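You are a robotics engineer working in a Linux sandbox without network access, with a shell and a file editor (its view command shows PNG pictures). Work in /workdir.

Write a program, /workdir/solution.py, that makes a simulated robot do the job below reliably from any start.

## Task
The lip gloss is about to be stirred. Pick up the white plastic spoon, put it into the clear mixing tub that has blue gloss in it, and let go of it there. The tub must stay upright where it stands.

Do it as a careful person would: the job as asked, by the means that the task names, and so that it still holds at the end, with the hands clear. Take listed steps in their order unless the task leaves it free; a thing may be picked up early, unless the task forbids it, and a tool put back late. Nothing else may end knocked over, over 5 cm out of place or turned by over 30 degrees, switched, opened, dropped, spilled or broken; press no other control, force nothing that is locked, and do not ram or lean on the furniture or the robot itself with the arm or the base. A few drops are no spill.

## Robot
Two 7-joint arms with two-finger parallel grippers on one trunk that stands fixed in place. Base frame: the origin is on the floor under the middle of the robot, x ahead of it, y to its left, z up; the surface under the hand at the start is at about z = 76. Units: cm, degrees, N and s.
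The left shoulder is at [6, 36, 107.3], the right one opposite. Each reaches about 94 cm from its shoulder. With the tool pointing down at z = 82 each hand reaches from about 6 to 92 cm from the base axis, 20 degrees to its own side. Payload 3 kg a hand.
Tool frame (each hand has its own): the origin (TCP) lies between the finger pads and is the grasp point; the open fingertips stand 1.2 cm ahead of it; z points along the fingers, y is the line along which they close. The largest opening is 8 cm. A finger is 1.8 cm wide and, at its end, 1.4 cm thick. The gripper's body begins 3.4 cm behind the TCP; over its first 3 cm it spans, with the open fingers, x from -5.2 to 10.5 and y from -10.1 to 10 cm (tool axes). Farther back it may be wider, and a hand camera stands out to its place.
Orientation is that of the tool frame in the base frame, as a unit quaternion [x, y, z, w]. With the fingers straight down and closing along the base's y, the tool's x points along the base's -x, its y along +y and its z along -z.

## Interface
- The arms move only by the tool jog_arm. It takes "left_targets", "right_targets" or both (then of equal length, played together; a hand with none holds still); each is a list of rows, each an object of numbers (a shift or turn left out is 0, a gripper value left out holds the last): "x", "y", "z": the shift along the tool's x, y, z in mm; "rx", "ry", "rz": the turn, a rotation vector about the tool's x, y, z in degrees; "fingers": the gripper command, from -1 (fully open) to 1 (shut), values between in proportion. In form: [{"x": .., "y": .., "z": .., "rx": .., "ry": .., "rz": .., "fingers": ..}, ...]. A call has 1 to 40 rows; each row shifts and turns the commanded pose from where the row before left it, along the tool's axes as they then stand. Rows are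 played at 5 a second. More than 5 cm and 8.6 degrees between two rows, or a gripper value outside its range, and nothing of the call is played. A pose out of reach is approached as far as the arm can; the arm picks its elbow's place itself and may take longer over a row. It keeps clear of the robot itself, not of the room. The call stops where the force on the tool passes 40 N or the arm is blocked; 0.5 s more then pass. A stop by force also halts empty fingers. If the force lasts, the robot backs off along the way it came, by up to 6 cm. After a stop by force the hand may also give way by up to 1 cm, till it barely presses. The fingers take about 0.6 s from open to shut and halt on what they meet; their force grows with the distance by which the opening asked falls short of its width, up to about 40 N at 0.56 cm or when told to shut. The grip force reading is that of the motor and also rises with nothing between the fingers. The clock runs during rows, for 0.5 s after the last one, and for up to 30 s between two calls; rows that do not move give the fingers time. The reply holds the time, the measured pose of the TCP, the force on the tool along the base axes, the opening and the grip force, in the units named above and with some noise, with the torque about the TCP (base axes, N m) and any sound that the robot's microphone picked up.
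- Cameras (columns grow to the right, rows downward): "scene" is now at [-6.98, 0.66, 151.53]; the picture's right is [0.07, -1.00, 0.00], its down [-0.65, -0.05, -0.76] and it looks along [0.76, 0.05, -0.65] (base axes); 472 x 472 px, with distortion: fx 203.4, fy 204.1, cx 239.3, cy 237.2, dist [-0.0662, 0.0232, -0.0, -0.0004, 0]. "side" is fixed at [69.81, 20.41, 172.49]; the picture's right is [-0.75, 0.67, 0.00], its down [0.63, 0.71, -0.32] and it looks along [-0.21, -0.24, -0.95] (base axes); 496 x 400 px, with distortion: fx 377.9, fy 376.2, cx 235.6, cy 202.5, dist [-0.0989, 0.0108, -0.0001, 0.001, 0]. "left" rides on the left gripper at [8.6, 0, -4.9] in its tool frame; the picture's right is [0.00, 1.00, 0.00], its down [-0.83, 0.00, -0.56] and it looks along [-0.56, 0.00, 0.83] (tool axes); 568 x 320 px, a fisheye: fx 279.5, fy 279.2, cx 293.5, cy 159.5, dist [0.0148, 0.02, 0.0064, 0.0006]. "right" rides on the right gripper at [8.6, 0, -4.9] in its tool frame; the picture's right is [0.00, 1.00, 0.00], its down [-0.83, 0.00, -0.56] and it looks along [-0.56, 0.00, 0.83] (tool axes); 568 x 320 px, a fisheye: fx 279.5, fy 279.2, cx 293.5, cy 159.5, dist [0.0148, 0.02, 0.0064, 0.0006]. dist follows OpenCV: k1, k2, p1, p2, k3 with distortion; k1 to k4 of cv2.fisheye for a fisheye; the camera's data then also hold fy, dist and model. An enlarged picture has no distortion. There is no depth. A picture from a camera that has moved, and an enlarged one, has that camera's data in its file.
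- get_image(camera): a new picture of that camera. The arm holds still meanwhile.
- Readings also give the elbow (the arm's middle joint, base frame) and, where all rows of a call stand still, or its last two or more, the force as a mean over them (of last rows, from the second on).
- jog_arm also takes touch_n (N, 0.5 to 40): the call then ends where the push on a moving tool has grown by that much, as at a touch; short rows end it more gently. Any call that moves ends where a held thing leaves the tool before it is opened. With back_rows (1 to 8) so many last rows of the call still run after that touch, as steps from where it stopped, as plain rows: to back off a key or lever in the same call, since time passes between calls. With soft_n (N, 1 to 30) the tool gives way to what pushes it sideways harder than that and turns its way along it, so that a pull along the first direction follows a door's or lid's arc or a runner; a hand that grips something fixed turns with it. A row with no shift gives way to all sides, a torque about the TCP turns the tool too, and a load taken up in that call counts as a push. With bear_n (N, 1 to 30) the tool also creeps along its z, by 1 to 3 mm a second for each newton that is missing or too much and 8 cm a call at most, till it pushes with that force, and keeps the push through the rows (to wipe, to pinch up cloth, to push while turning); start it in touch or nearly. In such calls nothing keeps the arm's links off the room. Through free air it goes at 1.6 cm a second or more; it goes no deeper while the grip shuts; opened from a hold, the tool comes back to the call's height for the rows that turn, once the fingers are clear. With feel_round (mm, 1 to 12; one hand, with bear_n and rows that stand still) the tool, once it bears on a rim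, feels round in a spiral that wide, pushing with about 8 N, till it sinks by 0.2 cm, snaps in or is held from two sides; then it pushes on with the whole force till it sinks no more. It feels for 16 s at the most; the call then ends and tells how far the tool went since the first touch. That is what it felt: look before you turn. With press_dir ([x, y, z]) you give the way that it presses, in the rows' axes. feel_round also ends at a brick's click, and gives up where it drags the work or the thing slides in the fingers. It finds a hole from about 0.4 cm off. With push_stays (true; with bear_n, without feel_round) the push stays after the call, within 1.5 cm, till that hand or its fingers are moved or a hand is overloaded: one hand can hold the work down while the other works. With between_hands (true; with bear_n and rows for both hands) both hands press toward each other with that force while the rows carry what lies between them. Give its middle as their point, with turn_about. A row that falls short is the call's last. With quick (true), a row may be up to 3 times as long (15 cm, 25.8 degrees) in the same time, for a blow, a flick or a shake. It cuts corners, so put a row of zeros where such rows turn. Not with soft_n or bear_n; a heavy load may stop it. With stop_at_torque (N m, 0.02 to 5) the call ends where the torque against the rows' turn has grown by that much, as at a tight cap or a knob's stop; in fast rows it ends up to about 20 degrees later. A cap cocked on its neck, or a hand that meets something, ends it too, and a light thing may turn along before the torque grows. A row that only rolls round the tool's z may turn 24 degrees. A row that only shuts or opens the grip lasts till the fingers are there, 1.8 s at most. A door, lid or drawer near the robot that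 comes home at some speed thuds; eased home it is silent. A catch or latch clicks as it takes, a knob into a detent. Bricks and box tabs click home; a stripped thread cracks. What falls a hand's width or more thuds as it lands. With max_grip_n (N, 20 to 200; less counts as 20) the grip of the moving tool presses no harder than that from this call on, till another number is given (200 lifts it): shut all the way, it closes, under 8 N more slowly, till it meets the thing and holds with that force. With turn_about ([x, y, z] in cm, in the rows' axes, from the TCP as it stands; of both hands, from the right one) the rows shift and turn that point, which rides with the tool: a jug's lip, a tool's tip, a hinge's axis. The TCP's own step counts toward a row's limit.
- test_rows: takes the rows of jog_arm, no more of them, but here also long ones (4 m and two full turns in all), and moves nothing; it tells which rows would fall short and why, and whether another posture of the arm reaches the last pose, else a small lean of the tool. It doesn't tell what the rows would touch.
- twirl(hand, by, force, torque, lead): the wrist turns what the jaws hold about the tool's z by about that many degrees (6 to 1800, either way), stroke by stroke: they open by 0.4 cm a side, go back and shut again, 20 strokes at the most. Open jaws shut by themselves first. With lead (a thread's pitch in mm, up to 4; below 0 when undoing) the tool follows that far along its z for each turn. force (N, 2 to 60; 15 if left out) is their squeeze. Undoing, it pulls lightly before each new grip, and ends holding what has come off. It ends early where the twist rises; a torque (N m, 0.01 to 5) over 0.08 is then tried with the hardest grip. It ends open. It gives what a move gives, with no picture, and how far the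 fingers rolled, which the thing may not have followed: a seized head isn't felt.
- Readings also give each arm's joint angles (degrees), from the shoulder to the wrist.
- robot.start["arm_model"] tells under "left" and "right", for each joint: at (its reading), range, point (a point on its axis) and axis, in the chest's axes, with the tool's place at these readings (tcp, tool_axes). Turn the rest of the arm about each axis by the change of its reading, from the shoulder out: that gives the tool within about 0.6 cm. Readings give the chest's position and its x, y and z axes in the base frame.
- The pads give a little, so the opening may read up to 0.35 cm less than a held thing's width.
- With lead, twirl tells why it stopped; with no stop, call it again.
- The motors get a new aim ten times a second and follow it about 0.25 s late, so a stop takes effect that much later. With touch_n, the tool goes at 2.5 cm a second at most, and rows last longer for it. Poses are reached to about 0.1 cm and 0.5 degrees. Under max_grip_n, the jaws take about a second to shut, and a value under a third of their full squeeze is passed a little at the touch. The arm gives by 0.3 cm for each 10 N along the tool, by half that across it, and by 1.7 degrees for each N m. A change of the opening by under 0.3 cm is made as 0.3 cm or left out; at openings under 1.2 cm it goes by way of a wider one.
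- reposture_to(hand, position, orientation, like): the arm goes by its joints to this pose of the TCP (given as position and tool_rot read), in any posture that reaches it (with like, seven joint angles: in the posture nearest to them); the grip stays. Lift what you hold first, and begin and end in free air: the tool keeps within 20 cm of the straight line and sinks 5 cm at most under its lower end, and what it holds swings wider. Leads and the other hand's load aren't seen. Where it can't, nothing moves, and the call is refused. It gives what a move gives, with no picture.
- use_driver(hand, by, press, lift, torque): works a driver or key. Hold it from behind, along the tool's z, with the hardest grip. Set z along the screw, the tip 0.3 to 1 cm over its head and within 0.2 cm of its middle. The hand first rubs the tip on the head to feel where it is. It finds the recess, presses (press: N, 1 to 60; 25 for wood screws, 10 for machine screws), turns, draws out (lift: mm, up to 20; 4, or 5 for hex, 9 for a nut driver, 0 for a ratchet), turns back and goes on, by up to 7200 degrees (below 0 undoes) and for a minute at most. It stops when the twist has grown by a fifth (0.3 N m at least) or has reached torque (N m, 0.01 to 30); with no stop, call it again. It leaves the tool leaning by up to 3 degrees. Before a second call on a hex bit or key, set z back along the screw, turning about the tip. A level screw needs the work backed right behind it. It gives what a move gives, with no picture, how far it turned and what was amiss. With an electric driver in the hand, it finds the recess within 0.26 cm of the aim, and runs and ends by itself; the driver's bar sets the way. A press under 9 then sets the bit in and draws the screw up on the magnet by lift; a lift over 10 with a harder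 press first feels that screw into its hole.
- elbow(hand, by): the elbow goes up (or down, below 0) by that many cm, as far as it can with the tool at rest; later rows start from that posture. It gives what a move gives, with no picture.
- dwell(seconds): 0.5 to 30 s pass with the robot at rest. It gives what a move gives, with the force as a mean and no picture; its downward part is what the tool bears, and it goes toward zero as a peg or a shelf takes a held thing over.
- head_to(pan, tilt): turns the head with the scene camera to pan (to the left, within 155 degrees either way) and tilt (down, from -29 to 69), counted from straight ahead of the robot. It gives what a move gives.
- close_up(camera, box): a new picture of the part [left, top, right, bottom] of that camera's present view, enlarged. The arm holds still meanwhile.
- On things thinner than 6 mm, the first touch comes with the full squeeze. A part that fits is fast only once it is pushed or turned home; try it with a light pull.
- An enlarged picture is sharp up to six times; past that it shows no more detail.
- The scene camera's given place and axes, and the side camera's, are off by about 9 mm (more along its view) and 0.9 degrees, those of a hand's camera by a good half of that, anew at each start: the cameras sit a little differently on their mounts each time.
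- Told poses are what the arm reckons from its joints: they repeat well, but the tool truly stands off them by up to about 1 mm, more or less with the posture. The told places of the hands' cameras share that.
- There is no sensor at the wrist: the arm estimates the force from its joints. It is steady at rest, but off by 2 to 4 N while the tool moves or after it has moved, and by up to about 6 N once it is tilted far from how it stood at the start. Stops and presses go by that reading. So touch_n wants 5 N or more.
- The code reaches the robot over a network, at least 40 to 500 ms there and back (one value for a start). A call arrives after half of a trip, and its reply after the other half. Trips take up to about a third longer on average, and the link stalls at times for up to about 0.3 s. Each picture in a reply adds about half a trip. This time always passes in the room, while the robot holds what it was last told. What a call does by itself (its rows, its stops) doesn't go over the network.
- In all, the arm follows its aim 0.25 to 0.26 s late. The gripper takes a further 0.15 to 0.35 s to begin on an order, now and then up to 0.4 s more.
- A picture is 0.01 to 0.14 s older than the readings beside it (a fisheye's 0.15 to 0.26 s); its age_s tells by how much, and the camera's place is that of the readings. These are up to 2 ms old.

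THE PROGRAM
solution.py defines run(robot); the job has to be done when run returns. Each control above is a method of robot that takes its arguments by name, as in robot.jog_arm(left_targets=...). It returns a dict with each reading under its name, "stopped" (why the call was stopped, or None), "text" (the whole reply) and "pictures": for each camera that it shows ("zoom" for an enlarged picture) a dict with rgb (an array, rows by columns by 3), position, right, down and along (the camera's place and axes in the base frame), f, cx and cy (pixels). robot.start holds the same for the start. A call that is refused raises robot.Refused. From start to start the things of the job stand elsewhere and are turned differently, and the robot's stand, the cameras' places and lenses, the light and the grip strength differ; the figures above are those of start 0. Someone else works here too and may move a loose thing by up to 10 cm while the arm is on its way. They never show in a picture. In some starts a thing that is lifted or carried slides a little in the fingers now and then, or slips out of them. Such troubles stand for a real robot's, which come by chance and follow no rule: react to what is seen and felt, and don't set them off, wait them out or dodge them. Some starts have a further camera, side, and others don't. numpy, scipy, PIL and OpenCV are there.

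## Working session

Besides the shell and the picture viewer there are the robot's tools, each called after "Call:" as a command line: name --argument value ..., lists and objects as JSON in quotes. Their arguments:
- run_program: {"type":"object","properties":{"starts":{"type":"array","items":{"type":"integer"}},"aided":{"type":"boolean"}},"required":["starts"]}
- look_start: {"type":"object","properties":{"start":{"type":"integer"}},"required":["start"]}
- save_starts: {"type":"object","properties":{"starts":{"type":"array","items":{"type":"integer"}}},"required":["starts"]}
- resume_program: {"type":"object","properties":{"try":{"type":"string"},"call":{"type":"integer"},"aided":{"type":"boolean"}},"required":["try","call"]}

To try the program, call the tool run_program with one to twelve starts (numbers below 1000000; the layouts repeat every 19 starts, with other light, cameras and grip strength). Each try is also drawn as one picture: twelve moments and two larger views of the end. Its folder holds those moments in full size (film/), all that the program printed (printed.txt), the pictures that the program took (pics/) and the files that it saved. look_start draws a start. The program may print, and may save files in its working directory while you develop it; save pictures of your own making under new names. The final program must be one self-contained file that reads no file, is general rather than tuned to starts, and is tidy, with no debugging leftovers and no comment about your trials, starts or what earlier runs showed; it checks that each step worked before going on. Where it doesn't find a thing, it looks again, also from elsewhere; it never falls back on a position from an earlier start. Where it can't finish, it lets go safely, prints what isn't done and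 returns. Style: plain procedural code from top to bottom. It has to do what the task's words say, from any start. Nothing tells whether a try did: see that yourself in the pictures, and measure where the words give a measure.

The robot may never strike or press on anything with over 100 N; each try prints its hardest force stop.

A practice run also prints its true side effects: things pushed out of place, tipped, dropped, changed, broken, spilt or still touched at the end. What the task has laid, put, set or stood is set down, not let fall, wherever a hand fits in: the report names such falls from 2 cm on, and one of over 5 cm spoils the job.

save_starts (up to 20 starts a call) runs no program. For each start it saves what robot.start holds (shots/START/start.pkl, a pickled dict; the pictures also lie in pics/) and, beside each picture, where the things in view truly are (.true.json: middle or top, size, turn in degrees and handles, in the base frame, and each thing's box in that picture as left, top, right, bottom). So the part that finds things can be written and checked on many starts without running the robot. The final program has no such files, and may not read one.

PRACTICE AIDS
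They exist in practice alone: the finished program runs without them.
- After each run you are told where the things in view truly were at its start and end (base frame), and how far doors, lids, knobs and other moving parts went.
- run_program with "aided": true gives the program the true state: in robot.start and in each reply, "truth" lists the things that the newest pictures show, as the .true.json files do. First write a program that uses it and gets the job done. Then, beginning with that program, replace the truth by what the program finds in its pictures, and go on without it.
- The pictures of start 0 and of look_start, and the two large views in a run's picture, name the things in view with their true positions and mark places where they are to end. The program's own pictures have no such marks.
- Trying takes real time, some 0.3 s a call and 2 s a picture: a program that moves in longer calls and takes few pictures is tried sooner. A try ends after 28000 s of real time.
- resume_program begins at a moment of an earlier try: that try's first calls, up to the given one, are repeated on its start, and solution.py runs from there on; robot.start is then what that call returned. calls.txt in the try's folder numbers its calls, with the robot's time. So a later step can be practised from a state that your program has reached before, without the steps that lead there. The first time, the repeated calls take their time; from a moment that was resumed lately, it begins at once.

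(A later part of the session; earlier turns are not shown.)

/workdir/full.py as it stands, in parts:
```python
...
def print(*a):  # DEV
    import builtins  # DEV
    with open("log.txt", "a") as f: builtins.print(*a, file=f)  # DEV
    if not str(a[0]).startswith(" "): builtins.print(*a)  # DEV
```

Call:
run_program --starts '[4000,4001,4002,4003,4004,4005,4006,4007,4008,4009,4010,4011]'

```text
start 4000: the program ran to its end; ended at 65 s after 37 calls; force stops 0; side effects: none; picture: runs/024_start4000/film.png
truly, at the start (base frame, cm): plastic spoon middle [63.6, -9.1, 76.2], turned -118.0 degrees; mixing tub middle [81.0, 10.0, 79.9], turned -76.0 degrees; pigment pouch middle [76.1, -33.1, 76.3], turned -86.0 degrees; kitchen scale tare button middle [72.4, 45.5, 77.9], slid to -0.0 (shut 0.0, open 0.2); pigment pouch middle [78.9, -3.9, 76.8], turned -42.0 degrees; red pouch zip middle [80.3, -32.8, 76.3], turned to -0.0 degrees (shut 0.0, open 70.0)
truly, at the end (base frame, cm): plastic spoon middle [83.2, 9.2, 80.3], turned 161.0 degrees; mixing tub middle [81.0, 10.0, 79.9], turned -76.0 degrees
truly, parts that move: kitchen scale tare button slides from 0 (shut) to 2 (open) mm: -0 at the start, -0 to -0 on the way, -0 at the end; red pouch zip turns from 0 (shut) to 70 (open) degrees: -0 at the start, -0 to -0 on the way, -0 at the end; blue pouch zip turns from 0 (shut) to 70 (open) degrees: -0 at the start, -0 to -0 on the way, -0 at the end; purple pouch zip turns from 0 (shut) to 70 (open) degrees: -0 at the start, -0 to -0 on the way, -0 at the end
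Done: the spoon is in the tub.

start 4001: the program ran to its end; ended at 86 s after 57 calls; force stops 1, the hardest at 40 N; side effects: none; picture: runs/024_start4001/film.png
truly, at the start (base frame, cm): plastic spoon middle [38.4, -5.9, 76.2], turned -74.0 degrees; mixing tub middle [71.0, 10.0, 79.9], turned -76.0 degrees; kitchen scale tare button middle [62.4, 45.5, 77.9], slid to -0.0 (shut 0.0, open 0.2); pigment pouch middle [68.9, -4.0, 76.8], turned -42.0 degrees; pigment pouch middle [66.1, -33.1, 76.3], turned -86.0 degrees
truly, at the end (base frame, cm): plastic spoon middle [73.9, 8.9, 80.6], turned 158.0 degrees; mixing tub middle [70.8, 10.0, 79.9], turned -76.0 degrees; kitchen scale tare button middle [62.4, 45.5, 77.9], slid to -0.0 (shut 0.0, open 0.2); pigment pouch middle [65.8, -43.8, 76.3], turned -93.0 degrees
truly, parts that move: kitchen scale tare button slides from 0 (shut) to 2 (open) mm: -0 at the start, -0 to -0 on the way, -0 at the end; blue pouch zip turns from 0 (shut) to 70 (open) degrees: -0 at the start, -0 to -0 on the way, -0 at the end; red pouch zip turns from 0 (shut) to 70 (open) degrees: -0 at the start, -0 to -0 on the way, -0 at the end
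The spoon slipped out of the fingers.
Done: the spoon is in the tub.

start 4002: the program ran to its end; ended at 67 s after 39 calls; force stops 0; side effects: none; picture: runs/024_start4002/film.png
truly, at the start (base frame, cm): plastic spoon middle [52.2, -6.6, 76.2], turned 11.0 degrees; mixing tub middle [81.0, 15.0, 79.9], turned -76.0 degrees; kitchen scale tare button middle [72.4, 50.5, 77.9], slid to -0.0 (shut 0.0, open 0.2)
truly, at the end (base frame, cm): plastic spoon middle [83.5, 14.2, 80.4], turned 162.0 degrees; mixing tub middle [81.0, 15.0, 79.9], turned -76.0 degrees
truly, parts that move: kitchen scale tare button slides from 0 (shut) to 2 (open) mm: -0 at the start, -0 to -0 on the way, -0 at the end; blue pouch zip turns from 0 (shut) to 70 (open) degrees: -0 at the start, -0 to -0 on the way, -0 at the end; red pouch zip turns from 0 (shut) to 70 (open) degrees: -0 at the start, -0 to -0 on the way, -0 at the end; purple pouch zip turns from 0 (shut) to 70 (open) degrees: -0 at the start, -0 to -0 on the way, -0 at the end
Done: the spoon is in the tub.

start 4003: the program ran to its end; ended at 67 s after 39 calls; force stops 0; side effects: none; picture: runs/024_start4003/film.png
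truly, at the start (base frame, cm): plastic spoon middle [39.7, -11.8, 76.2], turned 121.0 degrees; mixing tub middle [71.0, 10.0, 79.9], turned -76.0 degrees; filler lever middle [88.9, -45.1, 97.9], turned to -0.0 degrees (shut 0.0, open 50.0); pigment pouch middle [66.1, -33.1, 76.3], turned -86.0 degrees; red pouch zip middle [70.3, -32.8, 76.3], turned to -0.0 degrees (shut 0.0, open 70.0); kitchen scale tare button middle [62.4, 45.5, 77.9], slid to -0.0 (shut 0.0, open 0.2); pigment pouch middle [65.8, -43.8, 76.3], turned -93.0 degrees; purple pouch zip middle [70.0, -44.0, 76.3], turned to -0.0 degrees (shut 0.0, open 70.0); pigment pouch middle [68.9, -3.9, 76.8], turned -42.0 degrees; kitchen scale middle [71.0, 51.0, 76.9], turned -90.0 degrees; tube filler middle [95.0, -38.0, 89.8], turned -90.0 degrees; blue pouch zip middle [71.7, -0.8, 76.8], turned to -0.0 degrees (shut 0.0, open 70.0)
truly, at the end (base frame, cm): plastic spoon middle [73.6, 9.0, 80.5], turned 158.0 degrees; mixing tub middle [71.0, 10.0, 79.9], turned -76.0 degrees; kitchen scale tare button middle [62.4, 45.5, 77.9], slid to -0.0 (shut 0.0, open 0.2); pigment pouch middle [65.8, -43.8, 76.3], turned -93.0 degrees
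truly, parts that move: filler lever turns from 0 (shut) to 50 (open) degrees: -0 at the start, -0 to -0 on the way, -0 at the end; red pouch zip turns from 0 (shut) to 70 (open) degrees: -0 at the start, -0 to -0 on the way, -0 at the end; kitchen scale tare button slides from 0 (shut) to 2 (open) mm: -0 at the start, -0 to -0 on the way, -0 at the end; purple pouch zip turns from 0 (shut) to 70 (open) degrees: -0 at the start, -0 to -0 on the way, -0 at the end; blue pouch zip turns from 0 (shut) to 70 (open) degrees: -0 at the start, -0 to -0 on the way, -0 at the end
Done: the spoon is in the tub.

start 4004: the program ran to its end; ended at 107 s after 64 calls; force stops 0; side effects: none; picture: runs/024_start4004/film.png
truly, at the start (base frame, cm): plastic spoon middle [63.3, -35.6, 76.2], turned 82.0 degrees; mixing tub middle [86.0, 10.0, 79.9], turned -76.0 degrees; pigment pouch middle [81.1, -33.1, 76.3], turned -86.0 degrees; pigment pouch middle [80.8, -43.8, 76.3], turned -93.0 degrees; kitchen scale tare button middle [77.4, 45.5, 77.9], slid to -0.0 (shut 0.0, open 0.2); red pouch zip middle [85.3, -32.8, 76.3], turned to -0.0 degrees (shut 0.0, open 70.0)
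truly, at the end (base frame, cm): plastic spoon middle [88.6, 9.3, 80.4], turned 162.0 degrees; mixing tub middle [86.0, 10.0, 79.9], turned -76.0 degrees
truly, parts that move: kitchen scale tare button slides from 0 (shut) to 2 (open) mm: -0 at the start, -0 to -0 on the way, -0 at the end; red pouch zip turns from 0 (shut) to 70 (open) degrees: -0 at the start, -0 to -0 on the way, -0 at the end; purple pouch zip turns from 0 (shut) to 70 (open) degrees: -0 at the start, -0 to -0 on the way, -0 at the end; alcohol spray trigger turns from 0 (shut) to 20 (open) degrees: -0 at the start, -0 to -0 on the way, -0 at the end; filler lever turns from 0 (shut) to 50 (open) degrees: -0 at the start, -0 to -0 on the way, -0 at the end; mixer switch slides from 0 (shut) to 7 (open) mm: 0 at the start, 0 to 0 on the way, 0 at the end; blue pouch zip turns from 0 (shut) to 70 (open) degrees: -0 at the start, -0 to -0 on the way, -0 at the end
Done: the spoon is in the tub.

start 4005: the program ran to its end; ended at 107 s after 63 calls; force stops 1, the hardest at 40 N; side effects: none; picture: runs/024_start4005/film.png
truly, at the start (base frame, cm): plastic spoon middle [65.1, -28.7, 76.2], turned -90.0 degrees; mixing tub middle [81.0, 10.0, 79.9], turned -76.0 degrees; pigment pouch middle [76.1, -33.1, 76.3], turned -86.0 degrees; pigment pouch middle [75.8, -43.8, 76.3], turned -93.0 degrees; red pouch zip middle [80.3, -32.8, 76.3], turned to -0.0 degrees (shut 0.0, open 70.0); purple pouch zip middle [80.0, -44.0, 76.3], turned to -0.0 degrees (shut 0.0, open 70.0); mini spatula middle [73.0, -60.7, 76.3], turned -95.0 degrees
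truly, at the end (base frame, cm): plastic spoon middle [83.7, 9.1, 80.5], turned 161.0 degrees; mixing tub middle [81.0, 10.0, 79.9], turned -76.0 degrees
truly, parts that move: red pouch zip turns from 0 (shut) to 70 (open) degrees: -0 at the start, -0 to -0 on the way, -0 at the end; purple pouch zip turns from 0 (shut) to 70 (open) degrees: -0 at the start, -0 to -0 on the way, -0 at the end; blue pouch zip turns from 0 (shut) to 70 (open) degrees: -0 at the start, -0 to -0 on the way, -0 at the end; filler lever turns from 0 (shut) to 50 (open) degrees: -0 at the start, -0 to -0 on the way, -0 at the end; kitchen scale tare button slides from 0 (shut) to 2 (open) mm: -0 at the start, -0 to -0 on the way, -0 at the end
Done: the spoon is in the tub.

start 4006: the program ran to its end; ended at 64 s after 39 calls; force stops 0; side effects: none; picture: runs/024_start4006/film.png
truly, at the start (base frame, cm): plastic spoon middle [53.6, -15.8, 76.2], turned 120.0 degrees; mixing tub middle [76.0, 10.0, 79.9], turned -76.0 degrees; pigment pouch middle [71.1, -33.1, 76.3], turned -86.0 degrees; red pouch zip middle [75.2, -32.8, 76.3], turned to -0.0 degrees (shut 0.0, open 70.0); filler lever middle [93.9, -45.1, 97.9], turned to -0.0 degrees (shut 0.0, open 50.0); pigment pouch middle [70.8, -43.8, 76.3], turned -93.0 degrees; kitchen scale tare button middle [67.4, 45.5, 77.9], slid to -0.0 (shut 0.0, open 0.2); purple pouch zip middle [75.0, -44.0, 76.3], turned to -0.0 degrees (shut 0.0, open 70.0); blue pouch zip middle [76.7, -0.9, 76.8], turned to -0.0 degrees (shut 0.0, open 70.0); work towel middle [82.8, 5.0, 76.3], its own corners [[63.8, 35.1, 76.3], [63.8, -24.9, 76.3], [101.9, -25.0, 76.3], [101.8, 35.0, 76.3]], 100% lying open; pigment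 pouch middle [73.9, -4.0, 76.8], turned -42.0 degrees
truly, at the end (base frame, cm): plastic spoon middle [78.4, 9.0, 80.4], turned 160.0 degrees; mixing tub middle [76.0, 9.9, 79.9], turned -76.0 degrees
truly, parts that move: red pouch zip turns from 0 (shut) to 70 (open) degrees: -0 at the start, -0 to -0 on the way, -0 at the end; filler lever turns from 0 (shut) to 50 (open) degrees: -0 at the start, -0 to -0 on the way, -0 at the end; kitchen scale tare button slides from 0 (shut) to 2 (open) mm: -0 at the start, -0 to -0 on the way, -0 at the end; purple pouch zip turns from 0 (shut) to 70 (open) degrees: -0 at the start, -0 to -0 on the way, -0 at the end; blue pouch zip turns from 0 (shut) to 70 (open) degrees: -0 at the start, -0 to -0 on the way, -0 at the end
Done: the spoon is in the tub.

start 4007: the program ran to its end; ended at 90 s after 57 calls; force stops 0; side effects: none; picture: runs/024_start4007/film.png
truly, at the start (base frame, cm): plastic spoon middle [53.6, 7.6, 76.2], turned -95.0 degrees; mixing tub middle [76.0, 25.0, 79.9], turned -76.0 degrees; pigment pouch middle [71.1, -18.1, 76.3], turned -86.0 degrees; red pouch zip middle [75.3, -17.8, 76.3], turned to -0.0 degrees (shut 0.0, open 70.0); pigment pouch middle [73.9, 11.1, 76.8], turned -42.0 degrees; kitchen scale tare button middle [67.4, 60.5, 77.9], slid to -0.0 (shut 0.0, open 0.2); filler lever middle [93.9, -30.1, 97.9], turned to -0.0 degrees (shut 0.0, open 50.0); blue pouch zip middle [76.7, 14.2, 76.8], turned to -0.0 degrees (shut 0.0, open 70.0); work towel middle [82.8, 20.0, 76.3], its own corners [[63.8, 50.1, 76.3], [63.8, -9.9, 76.3], [101.9, -10.0, 76.3], [101.8, 50.0, 76.3]], 100% lying open; pigment pouch middle [70.8, -28.8, 76.3], turned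 -93.0 degrees; purple pouch zip middle [75.0, -29.0, 76.3], turned to -0.0 degrees (shut 0.0, open 70.0); foil pouch middle [89.5, 9.3, 77.6], turned -12.0 degrees
truly, at the end (base frame, cm): plastic spoon middle [78.4, 24.5, 80.4], turned 171.0 degrees; mixing tub middle [76.0, 25.0, 79.9], turned -76.0 degrees; alcohol spray trigger middle [66.9, -63.5, 94.0], turned to -0.0 degrees (shut 0.0, open 20.0)
truly, parts that move: red pouch zip turns from 0 (shut) to 70 (open) degrees: -0 at the start, -0 to -0 on the way, -0 at the end; kitchen scale tare button slides from 0 (shut) to 2 (open) mm: -0 at the start, -0 to -0 on the way, -0 at the end; filler lever turns from 0 (shut) to 50 (open) degrees: -0 at the start, -0 to -0 on the way, -0 at the end; blue pouch zip turns from 0 (shut) to 70 (open) degrees: -0 at the start, -0 to -0 on the way, -0 at the end; purple pouch zip turns from 0 (shut) to 70 (open) degrees: -0 at the start, -0 to -0 on the way, -0 at the end; alcohol spray trigger turns from 0 (shut) to 20 (open) degrees: -0 at the start, -0 to -0 on the way, -0 at the end
The spoon slipped out of the fingers.
Done: the spoon is in the tub.

start 4008: the program ran to its end; ended at 110 s after 65 calls; force stops 0; side effects: none; picture: runs/024_start4008/film.png
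truly, at the start (base frame, cm): plastic spoon middle [51.5, -39.6, 76.2], turned -154.0 degrees; mixing tub middle [81.0, 5.0, 79.9], turned -76.0 degrees; pigment pouch middle [76.1, -38.1, 76.3], turned -86.0 degrees; pigment pouch middle [75.8, -48.8, 76.3], turned -93.0 degrees; red pouch zip middle [80.2, -37.8, 76.3], turned to -0.0 degrees (shut 0.0, open 70.0); purple pouch zip middle [80.0, -49.0, 76.3], turned to -0.0 degrees (shut 0.0, open 70.0)
truly, at the end (base frame, cm): plastic spoon middle [83.5, 3.9, 80.4], turned 158.0 degrees; mixing tub middle [81.0, 5.0, 79.9], turned -76.0 degrees
truly, parts that move: red pouch zip turns from 0 (shut) to 70 (open) degrees: -0 at the start, -0 to -0 on the way, -0 at the end; purple pouch zip turns from 0 (shut) to 70 (open) degrees: -0 at the start, -0 to -0 on the way, -0 at the end; blue pouch zip turns from 0 (shut) to 70 (open) degrees: -0 at the start, -0 to -0 on the way, -0 at the end; kitchen scale tare button slides from 0 (shut) to 2 (open) mm: -0 at the start, -0 to -0 on the way, -0 at the end
Done: the spoon is in the tub.

start 4009: the program ran to its end; ended at 164 s after 82 calls; force stops 0; side effects: none; picture: runs/024_start4009/film.png
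truly, at the start (base frame, cm): plastic spoon middle [50.7, -24.6, 76.2], turned 46.0 degrees; mixing tub middle [76.0, 20.0, 79.9], turned -76.0 degrees; pigment pouch middle [71.1, -23.1, 76.3], turned -86.0 degrees; filler lever middle [93.9, -35.1, 97.9], turned to -0.0 degrees (shut 0.0, open 50.0); pigment pouch middle [70.8, -33.8, 76.3], turned -93.0 degrees; red pouch zip middle [75.2, -22.8, 76.3], turned to -0.0 degrees (shut 0.0, open 70.0); purple pouch zip middle [75.0, -34.0, 76.3], turned to -0.0 degrees (shut 0.0, open 70.0); pigment pouch middle [73.9, 6.0, 76.8], turned -42.0 degrees; blue pouch zip middle [76.7, 9.1, 76.8], turned to -0.0 degrees (shut 0.0, open 70.0)
truly, at the end (base frame, cm): plastic spoon middle [78.4, 19.5, 80.4], turned 167.0 degrees; mixing tub middle [76.0, 20.0, 79.9], turned -76.0 degrees; alcohol spray trigger middle [66.9, -68.5, 94.0], turned to -0.0 degrees (shut 0.0, open 20.0)
truly, parts that move: filler lever turns from 0 (shut) to 50 (open) degrees: -0 at the start, -0 to -0 on the way, -0 at the end; red pouch zip turns from 0 (shut) to 70 (open) degrees: -0 at the start, -0 to -0 on the way, -0 at the end; purple pouch zip turns from 0 (shut) to 70 (open) degrees: -0 at the start, -0 to -0 on the way, -0 at the end; blue pouch zip turns from 0 (shut) to 70 (open) degrees: -0 at the start, -0 to -0 on the way, -0 at the end; alcohol spray trigger turns from 0 (shut) to 20 (open) degrees: -0 at the start, -0 to -0 on the way, -0 at the end; kitchen scale tare button slides from 0 (shut) to 2 (open) mm: -0 at the start, -0 to -0 on the way, -0 at the end
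The spoon slipped out of the fingers.
The spoon slipped out of the fingers.
Done: the spoon is in the tub.

start 4010: the program ran to its end; ended at 68 s after 39 calls; force stops 0; side effects: none; picture: runs/024_start4010/film.png
truly, at the start (base frame, cm): plastic spoon middle [50.1, -20.1, 76.2], turned -41.0 degrees; mixing tub middle [71.0, 25.0, 79.9], turned -76.0 degrees; blue pouch zip middle [71.7, 14.1, 76.8], turned to -0.0 degrees (shut 0.0, open 70.0); pigment pouch middle [68.9, 11.0, 76.8], turned -42.0 degrees; pigment pouch middle [66.1, -18.1, 76.3], turned -86.0 degrees; work towel middle [77.8, 20.0, 76.3], its own corners [[58.8, 50.1, 76.3], [58.8, -9.9, 76.3], [96.9, -10.0, 76.3], [96.8, 50.0, 76.3]], 100% lying open; pigment pouch middle [65.8, -28.8, 76.3], turned -93.0 degrees; red pouch zip middle [70.2, -17.8, 76.3], turned to -0.0 degrees (shut 0.0, open 70.0); kitchen scale tare button middle [62.4, 60.5, 77.9], slid to -0.0 (shut 0.0, open 0.2); purple pouch zip middle [70.0, -29.0, 76.3], turned to -0.0 degrees (shut 0.0, open 70.0); filler lever middle [88.9, -30.1, 97.9], turned to -0.0 degrees (shut 0.0, open 50.0)
truly, at the end (base frame, cm): plastic spoon middle [73.4, 24.4, 80.4], turned 170.0 degrees; mixing tub middle [71.0, 25.0, 79.9], turned -76.0 degrees; alcohol spray trigger middle [61.9, -63.5, 94.0], turned to -0.0 degrees (shut 0.0, open 20.0); mini spatula middle [63.0, -45.7, 76.3], turned -95.0 degrees; alcohol spray middle [65.0, -63.5, 87.2], turned 0.0 degrees
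truly, parts that move: blue pouch zip turns from 0 (shut) to 70 (open) degrees: -0 at the start, -0 to -0 on the way, -0 at the end; red pouch zip turns from 0 (shut) to 70 (open) degrees: -0 at the start, -0 to -0 on the way, -0 at the end; kitchen scale tare button slides from 0 (shut) to 2 (open) mm: -0 at the start, -0 to -0 on the way, -0 at the end; purple pouch zip turns from 0 (shut) to 70 (open) degrees: -0 at the start, -0 to -0 on the way, -0 at the end; filler lever turns from 0 (shut) to 50 (open) degrees: -0 at the start, -0 to -0 on the way, -0 at the end; alcohol spray trigger turns from 0 (shut) to 20 (open) degrees: -0 at the start, -0 to -0 on the way, -0 at the end; mixer switch slides from 0 (shut) to 7 (open) mm: 0 at the start, 0 to 0 on the way, 0 at the end
Done: the spoon is in the tub.

start 4011: the program ran to its end; ended at 196 s after 99 calls; force stops 0; side effects: none; picture: runs/024_start4011/film.png
truly, at the start (base frame, cm): plastic spoon middle [50.5, -18.9, 76.2], turned -41.0 degrees; mixing tub middle [81.0, 20.0, 79.9], turned -76.0 degrees; pigment pouch middle [76.1, -23.1, 76.3], turned -86.0 degrees; pigment pouch middle [75.8, -33.8, 76.3], turned -93.0 degrees; red pouch zip middle [80.2, -22.8, 76.3], turned to -0.0 degrees (shut 0.0, open 70.0); pigment pouch middle [78.9, 6.0, 76.8], turned -42.0 degrees; blue pouch zip middle [81.7, 9.1, 76.8], turned to -0.0 degrees (shut 0.0, open 70.0); purple pouch zip middle [80.0, -34.0, 76.3], turned to -0.0 degrees (shut 0.0, open 70.0); kitchen scale tare button middle [72.4, 55.5, 77.9], slid to -0.0 (shut 0.0, open 0.2); work towel middle [87.8, 15.0, 76.3], its own corners [[68.8, 45.1, 76.3], [68.8, -14.9, 76.3], [106.9, -15.0, 76.3], [106.8,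 45.0, 76.3]], 100% lying open
truly, at the end (base frame, cm): plastic spoon middle [83.8, 19.6, 80.5], turned 169.0 degrees; mixing tub middle [81.0, 19.9, 79.9], turned -76.0 degrees
truly, parts that move: red pouch zip turns from 0 (shut) to 70 (open) degrees: -0 at the start, -0 to -0 on the way, -0 at the end; blue pouch zip turns from 0 (shut) to 70 (open) degrees: -0 at the start, -0 to -0 on the way, -0 at the end; purple pouch zip turns from 0 (shut) to 70 (open) degrees: -0 at the start, -0 to -0 on the way, -0 at the end; kitchen scale tare button slides from 0 (shut) to 2 (open) mm: -0 at the start, -0 to -0 on the way, -0 at the end
The spoon slipped out of the fingers.
The spoon slipped out of the fingers.
The spoon slipped out of the fingers.
Done: the spoon is in the tub.
```

```bash
cd /workdir && ls runs/024_start4001 && cat runs/024_start4001/calls.txt | cut -c1-260 | head -70
```

```text
calls.txt
film
film.png
pics
printed.txt
solution.py
1 2.2 s jog_arm
2 3.9 s jog_arm
3 6.3 s jog_arm
4 8.1 s jog_arm
5 9.2 s head_to
6 9.3 s get_image
7 9.4 s close_up
8 9.5 s close_up
9 9.6 s close_up
10 13.6 s test_rows
11 16.8 s jog_arm
12 16.9 s get_image
13 18.1 s test_rows
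14 19.4 s jog_arm
15 19.5 s get_image
16 20.9 s test_rows
17 22.7 s jog_arm
18 26.4 s jog_arm
19 27.4 s jog_arm
20 28.9 s jog_arm
21 30.3 s jog_arm
22 32.2 s jog_arm
23 35.6 s jog_arm
24 37.2 s jog_arm
25 38.2 s head_to
26 38.3 s get_image
27 38.4 s close_up
28 38.5 s close_up
29 38.6 s close_up
30 42.4 s test_rows
31 45.3 s jog_arm
32 45.4 s get_image
33 46.9 s test_rows
34 48.2 s jog_arm
35 48.3 s get_image
36 49.6 s test_rows
37 51.4 s jog_arm
38 55.1 s jog_arm
39 56.1 s jog_arm
40 57.6 s jog_arm
41 62.2 s jog_arm
42 64.6 s jog_arm
43 64.7 s get_image
44 65.1 s test_rows
45 66.9 s jog_arm
46 67.0 s get_image
47 67.3 s test_rows
48 71.9 s jog_arm
49 72.0 s get_image
50 73.6 s jog_arm
51 75.1 s jog_arm
52 76.3 s jog_arm
53 76.4 s get_image
54 77.9 s jog_arm
55 82.5 s jog_arm
56 84.9 s jog_arm
57 86.5 s jog_arm
```

```bash
cd /workdir && cat runs/024_start4005/calls.txt | cut -c1-260 | head -70; cat runs/024_start4005/printed.txt
```

```text
1 2.2 s jog_arm
2 4.2 s jog_arm
3 5.9 s jog_arm
4 7.5 s jog_arm
5 8.7 s head_to
6 8.8 s get_image
7 9.1 s close_up
8 9.3 s close_up
9 9.5 s close_up
10 13.7 s test_rows
11 17.1 s jog_arm
12 17.2 s get_image
13 18.6 s test_rows
14 20.0 s jog_arm
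15 20.1 s get_image
16 21.4 s test_rows
17 23.3 s jog_arm
18 26.9 s jog_arm
19 27.9 s jog_arm
20 29.6 s jog_arm
21 33.4 s jog_arm
22 36.1 s jog_arm
23 39.9 s jog_arm
24 40.9 s jog_arm
25 42.5 s jog_arm
26 45.0 s jog_arm
27 47.8 s jog_arm
28 49.0 s jog_arm
29 50.2 s head_to
30 50.3 s get_image
31 50.5 s close_up
32 50.8 s close_up
33 51.0 s close_up
34 55.1 s test_rows
35 59.3 s jog_arm
36 59.5 s get_image
37 60.8 s test_rows
38 62.3 s jog_arm
39 62.4 s get_image
40 63.8 s test_rows
41 65.7 s jog_arm
42 70.1 s jog_arm
43 71.1 s jog_arm
44 72.8 s jog_arm
45 77.4 s jog_arm
46 80.1 s jog_arm
47 82.5 s jog_arm
48 82.6 s get_image
49 83.1 s test_rows
50 85.0 s jog_arm
51 85.1 s get_image
52 85.6 s test_rows
53 90.3 s jog_arm
54 90.4 s get_image
55 92.1 s jog_arm
56 93.9 s jog_arm
57 95.2 s jog_arm
58 95.3 s get_image
59 97.0 s jog_arm
60 101.6 s jog_arm
61 103.8 s jog_arm
62 105.6 s reposture_to
63 107.1 s jog_arm
Done: the spoon is in the tub.
```

View /workdir/runs/024_start4001/film.png

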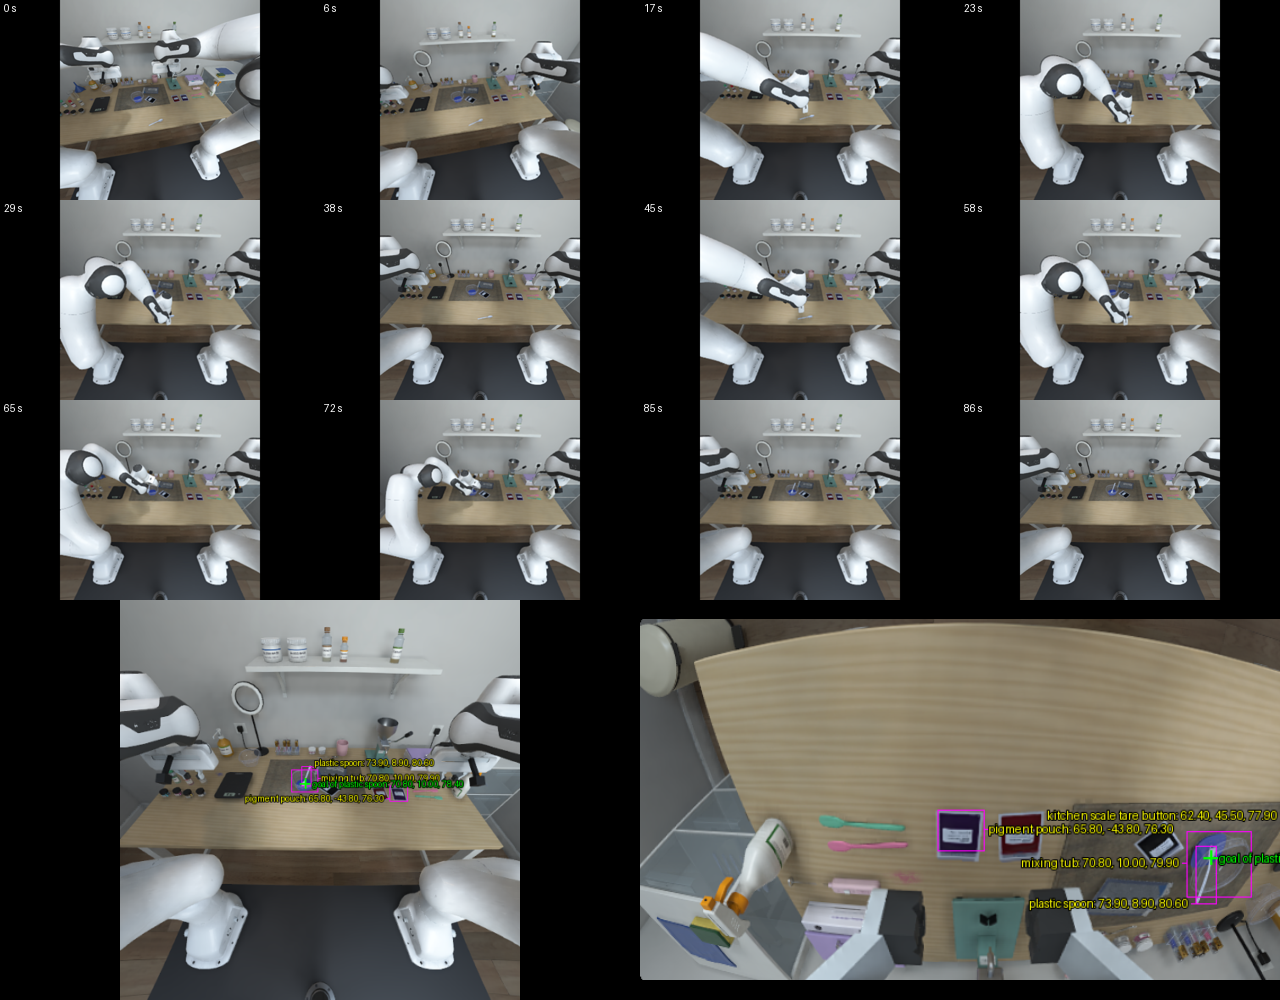

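View /workdir/runs/024_start4005/film.png

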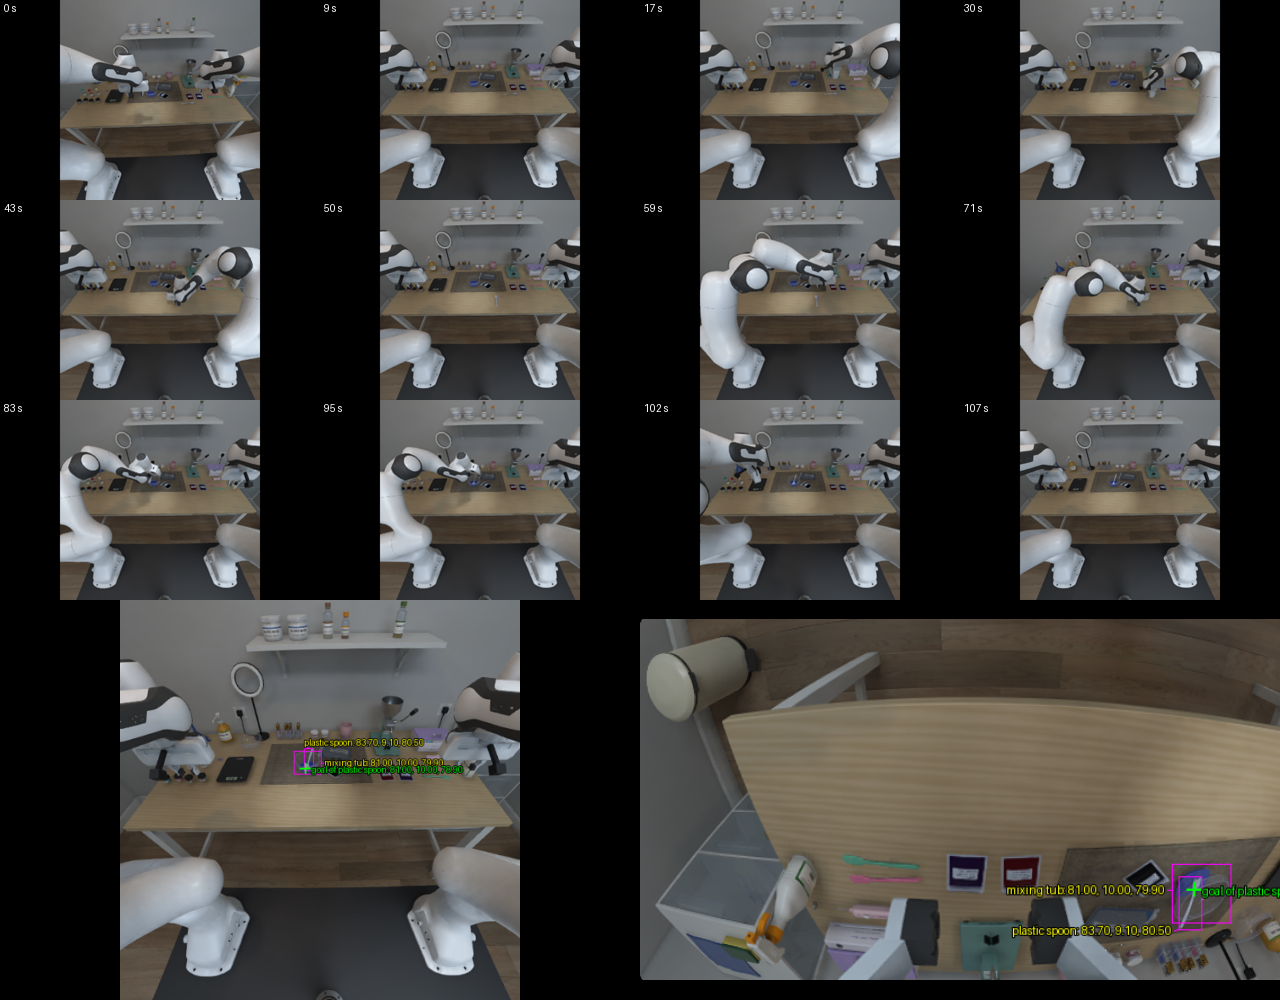

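```bash
cd /workdir && cp solution.py final_candidate_1.py && grep -n "DEV" full.py && cat mk.sh && cat b2.sh b3.sh && cat brief.py | head -40; grep -il "force" runs/*/printed.txt | head
```

```text
273:    print("   stayed", (first != second).sum(), (first & second).sum())  # DEV
296:    print("   towel", np.round(np.sort(darker @ [2, 0, -1])[[0, 8, -3, -2, -1]], 2))  # DEV
316:    print("   held", np.round(best, 2), round(value, 2))  # DEV
371:    log(hand, way[-1])  # DEV
378:    log(hand)  # DEV
393:        print("   shift", np.round(fit[0], 2), round(fit[1], 2))  # DEV
417:            log(hand)  # DEV
458:            print("   survey", show(found), round(score, 2), "tub", tub)  # DEV
514:        print("   hover", show(found), round(score, 2))  # DEV
520:        print("   grasp", grasp, "gloss", gloss)  # DEV
614:        print("   gloss", gloss, _)  # DEV
650:            print("   in tub", gloss, show(spoon), round(score, 2))  # DEV
713:            print("   spot", spot)  # DEV
721:def show(spoon):  # DEV
722:    return f"mid {np.round(spoon_point(spoon, 7.1), 2)} yaw {spoon[1]:.1f} pitch {spoon[2]:.0f}"  # DEV
725:def log(hand, goal=None):  # DEV
726:    p, yaw, tilt = hand_pose(hand)  # DEV
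727:    T = {t["name"]: t for t in readings.get("truth", [])}  # DEV
728:    s = f"{readings['t']:.1f} {hand[0]} {np.round(p, 1)} y{yaw:.0f} t{tilt:.0f} o{readings[hand + '_opening']} g{readings[hand + '_gripper_force']:.0f} q{np.round(readings[hand + '_joint angles']).astype(int).tolist()}"  # DEV
729:    if goal is not None: s += f" e{np.linalg.norm(goal[0] - p):.1f}/{np.hypot(goal[1] - yaw, goal[2] - tilt):.0f}"  # DEV
730:    if readings["stopped"]: s += f" F{readings[hand + '_force'][2]:.0f} STOP " + readings["stopped"].split(";")[0][11:]  # DEV
731:    for n in ("plastic spoon", "mixing tub"):  # DEV
732:        if n in T: s += f" |{T[n]['centre']} {T[n]['yaw']:.0f} {T[n]['tilt']}"  # DEV
733:    with open("log.txt", "a") as f: f.write(s + "\n")  # DEV
736:def print(*a):  # DEV
737:    import builtins  # DEV
738:    with open("log.txt", "a") as f: builtins.print(*a, file=f)  # DEV
739:    if not str(a[0]).startswith(" "): builtins.print(*a)  # DEV
python3 - <<'P'
s=''.join(l for l in open('/workdir/full.py') if '# DEV' not in l).rstrip()+'\n'
open('/workdir/solution.py','w').write(s)
P
n=$1; shift
python3 brief.py "$@" | awk -v N=$n '/==/{print;f=0;n=0} /DROP/{f=1} f&&n<N{print;n++}' | sed -E 's/([0-9]\.[0-9]{2})[0-9]+/\1/g; s/ \|\[[^|]*79\.9\] -7[67] 0$//' | cut -c1-130
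python3 brief.py "$@" | grep -v "survey\|hover\|held\|stayed\|^ gloss\|in tub\|^ spot" | uniq | sed -E 's/ gloss .*//; s/([0-9]\.[0-9]{2})[0-9]+/\1/g; s/ \|\[[^|]*79\.9\] -7[67] 0$//' | uniq | cut -c1-130
import sys,re
for d in sys.argv[1:]:
    print('==',d)
    for l in open(d+'/log.txt'):
        if 'shift' in l or 'changed by as much' in l and ' t-0 ' in l+'' and False: continue
        l=re.sub(r' q\[[^]]*\]','',l.rstrip()); l=l.replace('the force on the tool changed by as much as was asked','touch').replace('(left hand): ','').replace('(right hand): ','')
        l=re.sub(r'\s+',' ',l)
        keep=l.startswith(' ') or ('STOP' in l and 'touch' not in l) or re.search(r' e(0\.[6-9]|[1-9])|/[4-9]|/\d\d',l) or (' o0.' in l and ' e' not in l) or not l[0].isdigit()
        if keep: print(l[:150])
runs/002_start1/printed.txt
runs/004_start0/printed.txt
runs/004_start5/printed.txt
runs/004_start6/printed.txt
runs/005_start1/printed.txt
runs/005_start2/printed.txt
runs/005_start3/printed.txt
runs/005_start4/printed.txt
runs/005_start7/printed.txt
runs/005_start8/printed.txt
```

```bash
cd /workdir && cp full.py solution.py
```

```text
(no output)
```

Call:
run_program --starts '[4001,4005]' --aided true

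```text
start 4001: the program ran to its end; ended at 58 s after 38 calls; force stops 0; side effects: none; picture: runs/025_start4001/film.png
truly, at the start (base frame, cm): plastic spoon middle [38.4, -5.9, 76.2], turned -74.0 degrees; mixing tub middle [71.0, 10.0, 79.9], turned -76.0 degrees; kitchen scale tare button middle [62.4, 45.5, 77.9], slid to -0.0 (shut 0.0, open 0.2); pigment pouch middle [68.9, -4.0, 76.8], turned -42.0 degrees; pigment pouch middle [66.1, -33.1, 76.3], turned -86.0 degrees
truly, at the end (base frame, cm): plastic spoon middle [73.6, 9.0, 80.5], turned 159.0 degrees; mixing tub middle [71.0, 10.0, 79.9], turned -76.0 degrees; kitchen scale tare button middle [62.4, 45.5, 77.9], slid to -0.0 (shut 0.0, open 0.2); pigment pouch middle [65.8, -43.8, 76.3], turned -93.0 degrees
truly, parts that move: kitchen scale tare button slides from 0 (shut) to 2 (open) mm: -0 at the start, -0 to -0 on the way, -0 at the end; blue pouch zip turns from 0 (shut) to 70 (open) degrees: -0 at the start, -0 to -0 on the way, -0 at the end; red pouch zip turns from 0 (shut) to 70 (open) degrees: -0 at the start, -0 to -0 on the way, -0 at the end
Done: the spoon is in the tub.

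start 4005: the program ran to its end; ended at 106 s after 63 calls; force stops 0; side effects: none; picture: runs/025_start4005/film.png
truly, at the start (base frame, cm): plastic spoon middle [65.1, -28.7, 76.2], turned -90.0 degrees; mixing tub middle [81.0, 10.0, 79.9], turned -76.0 degrees; pigment pouch middle [76.1, -33.1, 76.3], turned -86.0 degrees; pigment pouch middle [75.8, -43.8, 76.3], turned -93.0 degrees; red pouch zip middle [80.3, -32.8, 76.3], turned to -0.0 degrees (shut 0.0, open 70.0); purple pouch zip middle [80.0, -44.0, 76.3], turned to -0.0 degrees (shut 0.0, open 70.0); mini spatula middle [73.0, -60.7, 76.3], turned -95.0 degrees
truly, at the end (base frame, cm): plastic spoon middle [83.5, 9.1, 80.4], turned 162.0 degrees; mixing tub middle [81.0, 10.0, 79.9], turned -76.0 degrees
truly, parts that move: red pouch zip turns from 0 (shut) to 70 (open) degrees: -0 at the start, -0 to -0 on the way, -0 at the end; purple pouch zip turns from 0 (shut) to 70 (open) degrees: -0 at the start, -0 to -0 on the way, -0 at the end; blue pouch zip turns from 0 (shut) to 70 (open) degrees: -0 at the start, -0 to -0 on the way, -0 at the end; filler lever turns from 0 (shut) to 50 (open) degrees: -0 at the start, -0 to -0 on the way, -0 at the end; kitchen scale tare button slides from 0 (shut) to 2 (open) mm: -0 at the start, -0 to -0 on the way, -0 at the end
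Done: the spoon is in the tub.
```

```bash
cd /workdir && cat > solution.py <<'E'
def run(robot):
    s = robot.start
    print("STOPPED:", s["stopped"])
    for h in ("left", "right"):
        print(h, s[h + "_position"], s[h + "_force"], s[h + "_opening"])
E
grep -h "STOP" runs/025_start400[15]/log.txt | cut -c1-220
```

```text
26.2 l [37.7 -4.  77.2] y-73 t0 o3.23 g0 q[38, 28, 11, 133, -16, 20, -10] e0.6/0 F1 STOP row 15 (left hand): the force on the tool changed by as much as was asked |[38.4, -5.9, 76.2] -74 4 |[71.0, 10.0, 79.9] -76 0
26.8 r [ 65.2 -26.7  77.2] y-90 t-0 o3.18 g0 q[3, 37, 6, 115, -8, 29, 104] e0.7/0 F-0 STOP row 14 (right hand): the force on the tool changed by as much as was asked |[65.1, -28.7, 76.2] -90 4 |[81.0, 10.0, 79.9] -76 0
39.6 r [ 54.  -13.   77.3] y0 t-0 o0.74 g33 q[2, 32, 20, 128, -29, 24, 46] e0.8/0 F0 STOP row 16 (right hand): the force on the tool changed by as much as was asked |[56.0, -13.0, 76.2] 0 5 |[81.0, 10.0, 79.9] -76 0
69.6 l [ 54.  -13.1  77.2] y0 t0 o3.17 g0 q[34, 49, 14, 92, -16, 40, 55] e0.5/0 F1 STOP row 18 (left hand): the force on the tool changed by as much as was asked |[55.9, -13.1, 76.2] 0 9 |[81.0, 10.0, 79.9] -76 0
```

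Call:
resume_program --try "024_start4001" --call 18

```text
start 4001: the program ran to its end; ended at 26 s after 0 calls; force stops 0; side effects: none; picture: runs/026_start4001/film.png
truly, at the start (base frame, cm): plastic spoon middle [38.4, -5.9, 76.2], turned -74.0 degrees; mixing tub middle [71.0, 10.0, 79.9], turned -76.0 degrees; kitchen scale tare button middle [62.4, 45.5, 77.9], slid to -0.0 (shut 0.0, open 0.2); pigment pouch middle [68.9, -4.0, 76.8], turned -42.0 degrees; pigment pouch middle [66.1, -33.1, 76.3], turned -86.0 degrees
truly, at the end (base frame, cm): plastic spoon middle [38.4, -5.9, 76.2], turned -74.0 degrees; mixing tub middle [71.0, 10.0, 79.9], turned -76.0 degrees; pigment pouch middle [68.9, -4.0, 76.8], turned -42.0 degrees; blue pouch zip middle [71.7, -0.9, 76.8], turned to -0.0 degrees (shut 0.0, open 70.0); pigment pouch middle [66.1, -33.1, 76.3], turned -86.0 degrees; work towel middle [77.8, 5.0, 76.3], its own corners [[58.8, 35.1, 76.3], [58.8, -24.9, 76.3], [96.9, -25.0, 76.3], [96.8, 35.0, 76.3]], 100% lying open; red pouch zip middle [70.2, -32.8, 76.3], turned to -0.0 degrees (shut 0.0, open 70.0); pigment pouch middle [65.8, -43.8, 76.3], turned -93.0 degrees
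truly, parts that move: kitchen scale tare button slides from 0 (shut) to 2 (open) mm: -0 at the start, -0 to -0 on the way, -0 at the end; blue pouch zip turns from 0 (shut) to 70 (open) degrees: -0 at the start, -0 to -0 on the way, -0 at the end; red pouch zip turns from 0 (shut) to 70 (open) degrees: -0 at the start, -0 to -0 on the way, -0 at the end
STOPPED: stopped in row 16 (left hand): the force on the tool changed by as much as was asked; the commanded pose now lies on the row's line, as far along as the tool got
left [37.66, -3.89, 77.16] [-1.2, -1.0, 1.3] 3.23
right [38.02, -41.99, 111.95] [-0.2, -2.4, -1.7] 3.22
```

Call:
resume_program --try "024_start4001" --call 38

```text
start 4001: the program ran to its end; ended at 57 s after 0 calls; force stops 0; side effects: none; picture: runs/027_start4001/film.png
truly, at the start (base frame, cm): plastic spoon middle [38.4, -5.9, 76.2], turned -74.0 degrees; mixing tub middle [71.0, 10.0, 79.9], turned -76.0 degrees; kitchen scale tare button middle [62.4, 45.5, 77.9], slid to -0.0 (shut 0.0, open 0.2); pigment pouch middle [68.9, -4.0, 76.8], turned -42.0 degrees; pigment pouch middle [66.1, -33.1, 76.3], turned -86.0 degrees
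truly, at the end (base frame, cm): plastic spoon middle [39.8, 1.6, 76.2], turned -105.0 degrees; mixing tub middle [71.0, 10.0, 79.9], turned -76.0 degrees; pigment pouch middle [68.9, -4.0, 76.8], turned -42.0 degrees; blue pouch zip middle [71.7, -0.9, 76.8], turned to -0.0 degrees (shut 0.0, open 70.0); work towel middle [77.8, 5.0, 76.3], its own corners [[58.8, 35.1, 76.3], [58.8, -24.9, 76.3], [96.9, -25.0, 76.3], [96.8, 35.0, 76.3]], 100% lying open; pigment pouch middle [66.1, -33.1, 76.3], turned -86.0 degrees; pigment pouch middle [65.8, -43.8, 76.3], turned -93.0 degrees
truly, parts that move: kitchen scale tare button slides from 0 (shut) to 2 (open) mm: -0 at the start, -0 to -0 on the way, -0 at the end; blue pouch zip turns from 0 (shut) to 70 (open) degrees: -0 at the start, -0 to -0 on the way, -0 at the end; red pouch zip turns from 0 (shut) to 70 (open) degrees: -0 at the start, -0 to -0 on the way, -0 at the end
STOPPED: None
left [39.13, 3.04, 78.79] [-1.4, 0.3, 0.2] 3.2
right [38.02, -41.99, 111.95] [1.1, -0.8, -0.6] 3.22
```

Call:
resume_program --try "024_start4001" --call 48

```text
start 4001: the program ran to its end; ended at 74 s after 0 calls; force stops 0; side effects: none; picture: runs/028_start4001/film.png
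truly, at the start (base frame, cm): plastic spoon middle [38.4, -5.9, 76.2], turned -74.0 degrees; mixing tub middle [71.0, 10.0, 79.9], turned -76.0 degrees; kitchen scale tare button middle [62.4, 45.5, 77.9], slid to -0.0 (shut 0.0, open 0.2); pigment pouch middle [68.9, -4.0, 76.8], turned -42.0 degrees; pigment pouch middle [66.1, -33.1, 76.3], turned -86.0 degrees
truly, at the end (base frame, cm): plastic spoon middle [39.8, 1.6, 76.2], turned -105.0 degrees; mixing tub middle [71.0, 10.0, 79.9], turned -76.0 degrees; blue pouch zip middle [71.7, -0.9, 76.8], turned to -0.0 degrees (shut 0.0, open 70.0); foil pouch middle [84.5, -5.7, 77.6], turned -12.0 degrees; work towel middle [77.8, 5.0, 76.3], its own corners [[58.8, 35.1, 76.3], [58.8, -24.9, 76.3], [96.9, -25.0, 76.3], [96.8, 35.0, 76.3]], 100% lying open; pigment pouch middle [68.9, -4.0, 76.8], turned -42.0 degrees; steel teaspoon middle [99.5, -4.0, 76.7], turned -90.0 degrees; lid middle [105.5, 0.0, 79.3], turned -90.0 degrees; mica jar middle [105.5, 0.0, 77.7], turned -90.0 degrees; lid middle [105.5, 7.0, 79.3], turned -90.0 degrees; mica jar middle [105.5, 7.0, 77.7], turned -90.0 degrees; tool cup middle [105.5, -14.0, 80.3], turned -90.0 degrees; red pouch zip middle [70.2, -32.8, 76.3], turned to -0.0 degrees (shut 0.0, open 70.0); wand cap middle [103.7, 17.2, 81.5], turned 30.0 degrees; pigment pouch middle [66.1, -33.1, 76.3], turned -86.0 degrees; wand cap middle [106.4, 17.2, 81.5], turned -15.0 degrees
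truly, parts that move: kitchen scale tare button slides from 0 (shut) to 2 (open) mm: -0 at the start, -0 to -0 on the way, -0 at the end; blue pouch zip turns from 0 (shut) to 70 (open) degrees: -0 at the start, -0 to -0 on the way, -0 at the end; red pouch zip turns from 0 (shut) to 70 (open) degrees: -0 at the start, -0 to -0 on the way, -0 at the end
STOPPED: None
left [76.71, -2.36, 84.6] [0.0, -0.8, 0.4] 0.0
right [38.02, -41.98, 111.95] [0.4, 0.2, -0.6] 3.22
```

```bash
cd /workdir && cp final_candidate_1.py solution.py && grep -h "STOP" runs/*/log.txt | sed -E 's/.*STOP//; s/\|.*//; s/row [0-9]+//; s/[0-9.]+/N/g' | sort | uniq -c | sort -rn | head -20; echo; grep -n -B2 -A2 "STOP" runs/*/log.txt | grep -v "^--" > /tmp/stops.txt; grep -l "passed\|40 N\|limit" runs/*/log.txt
```

```text
    241   (left hand): the force on the tool changed by as much as was asked 
     41   (left hand): the held thing left the tool 
     24   (right hand): the force on the tool changed by as much as was asked 
      4   (right hand): the held thing left the tool 
      2   (left hand): the force on the tool passed its limit at N N (the readings are from after the stop) 

runs/012_start22/log.txt
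runs/021_start2023/log.txt
```

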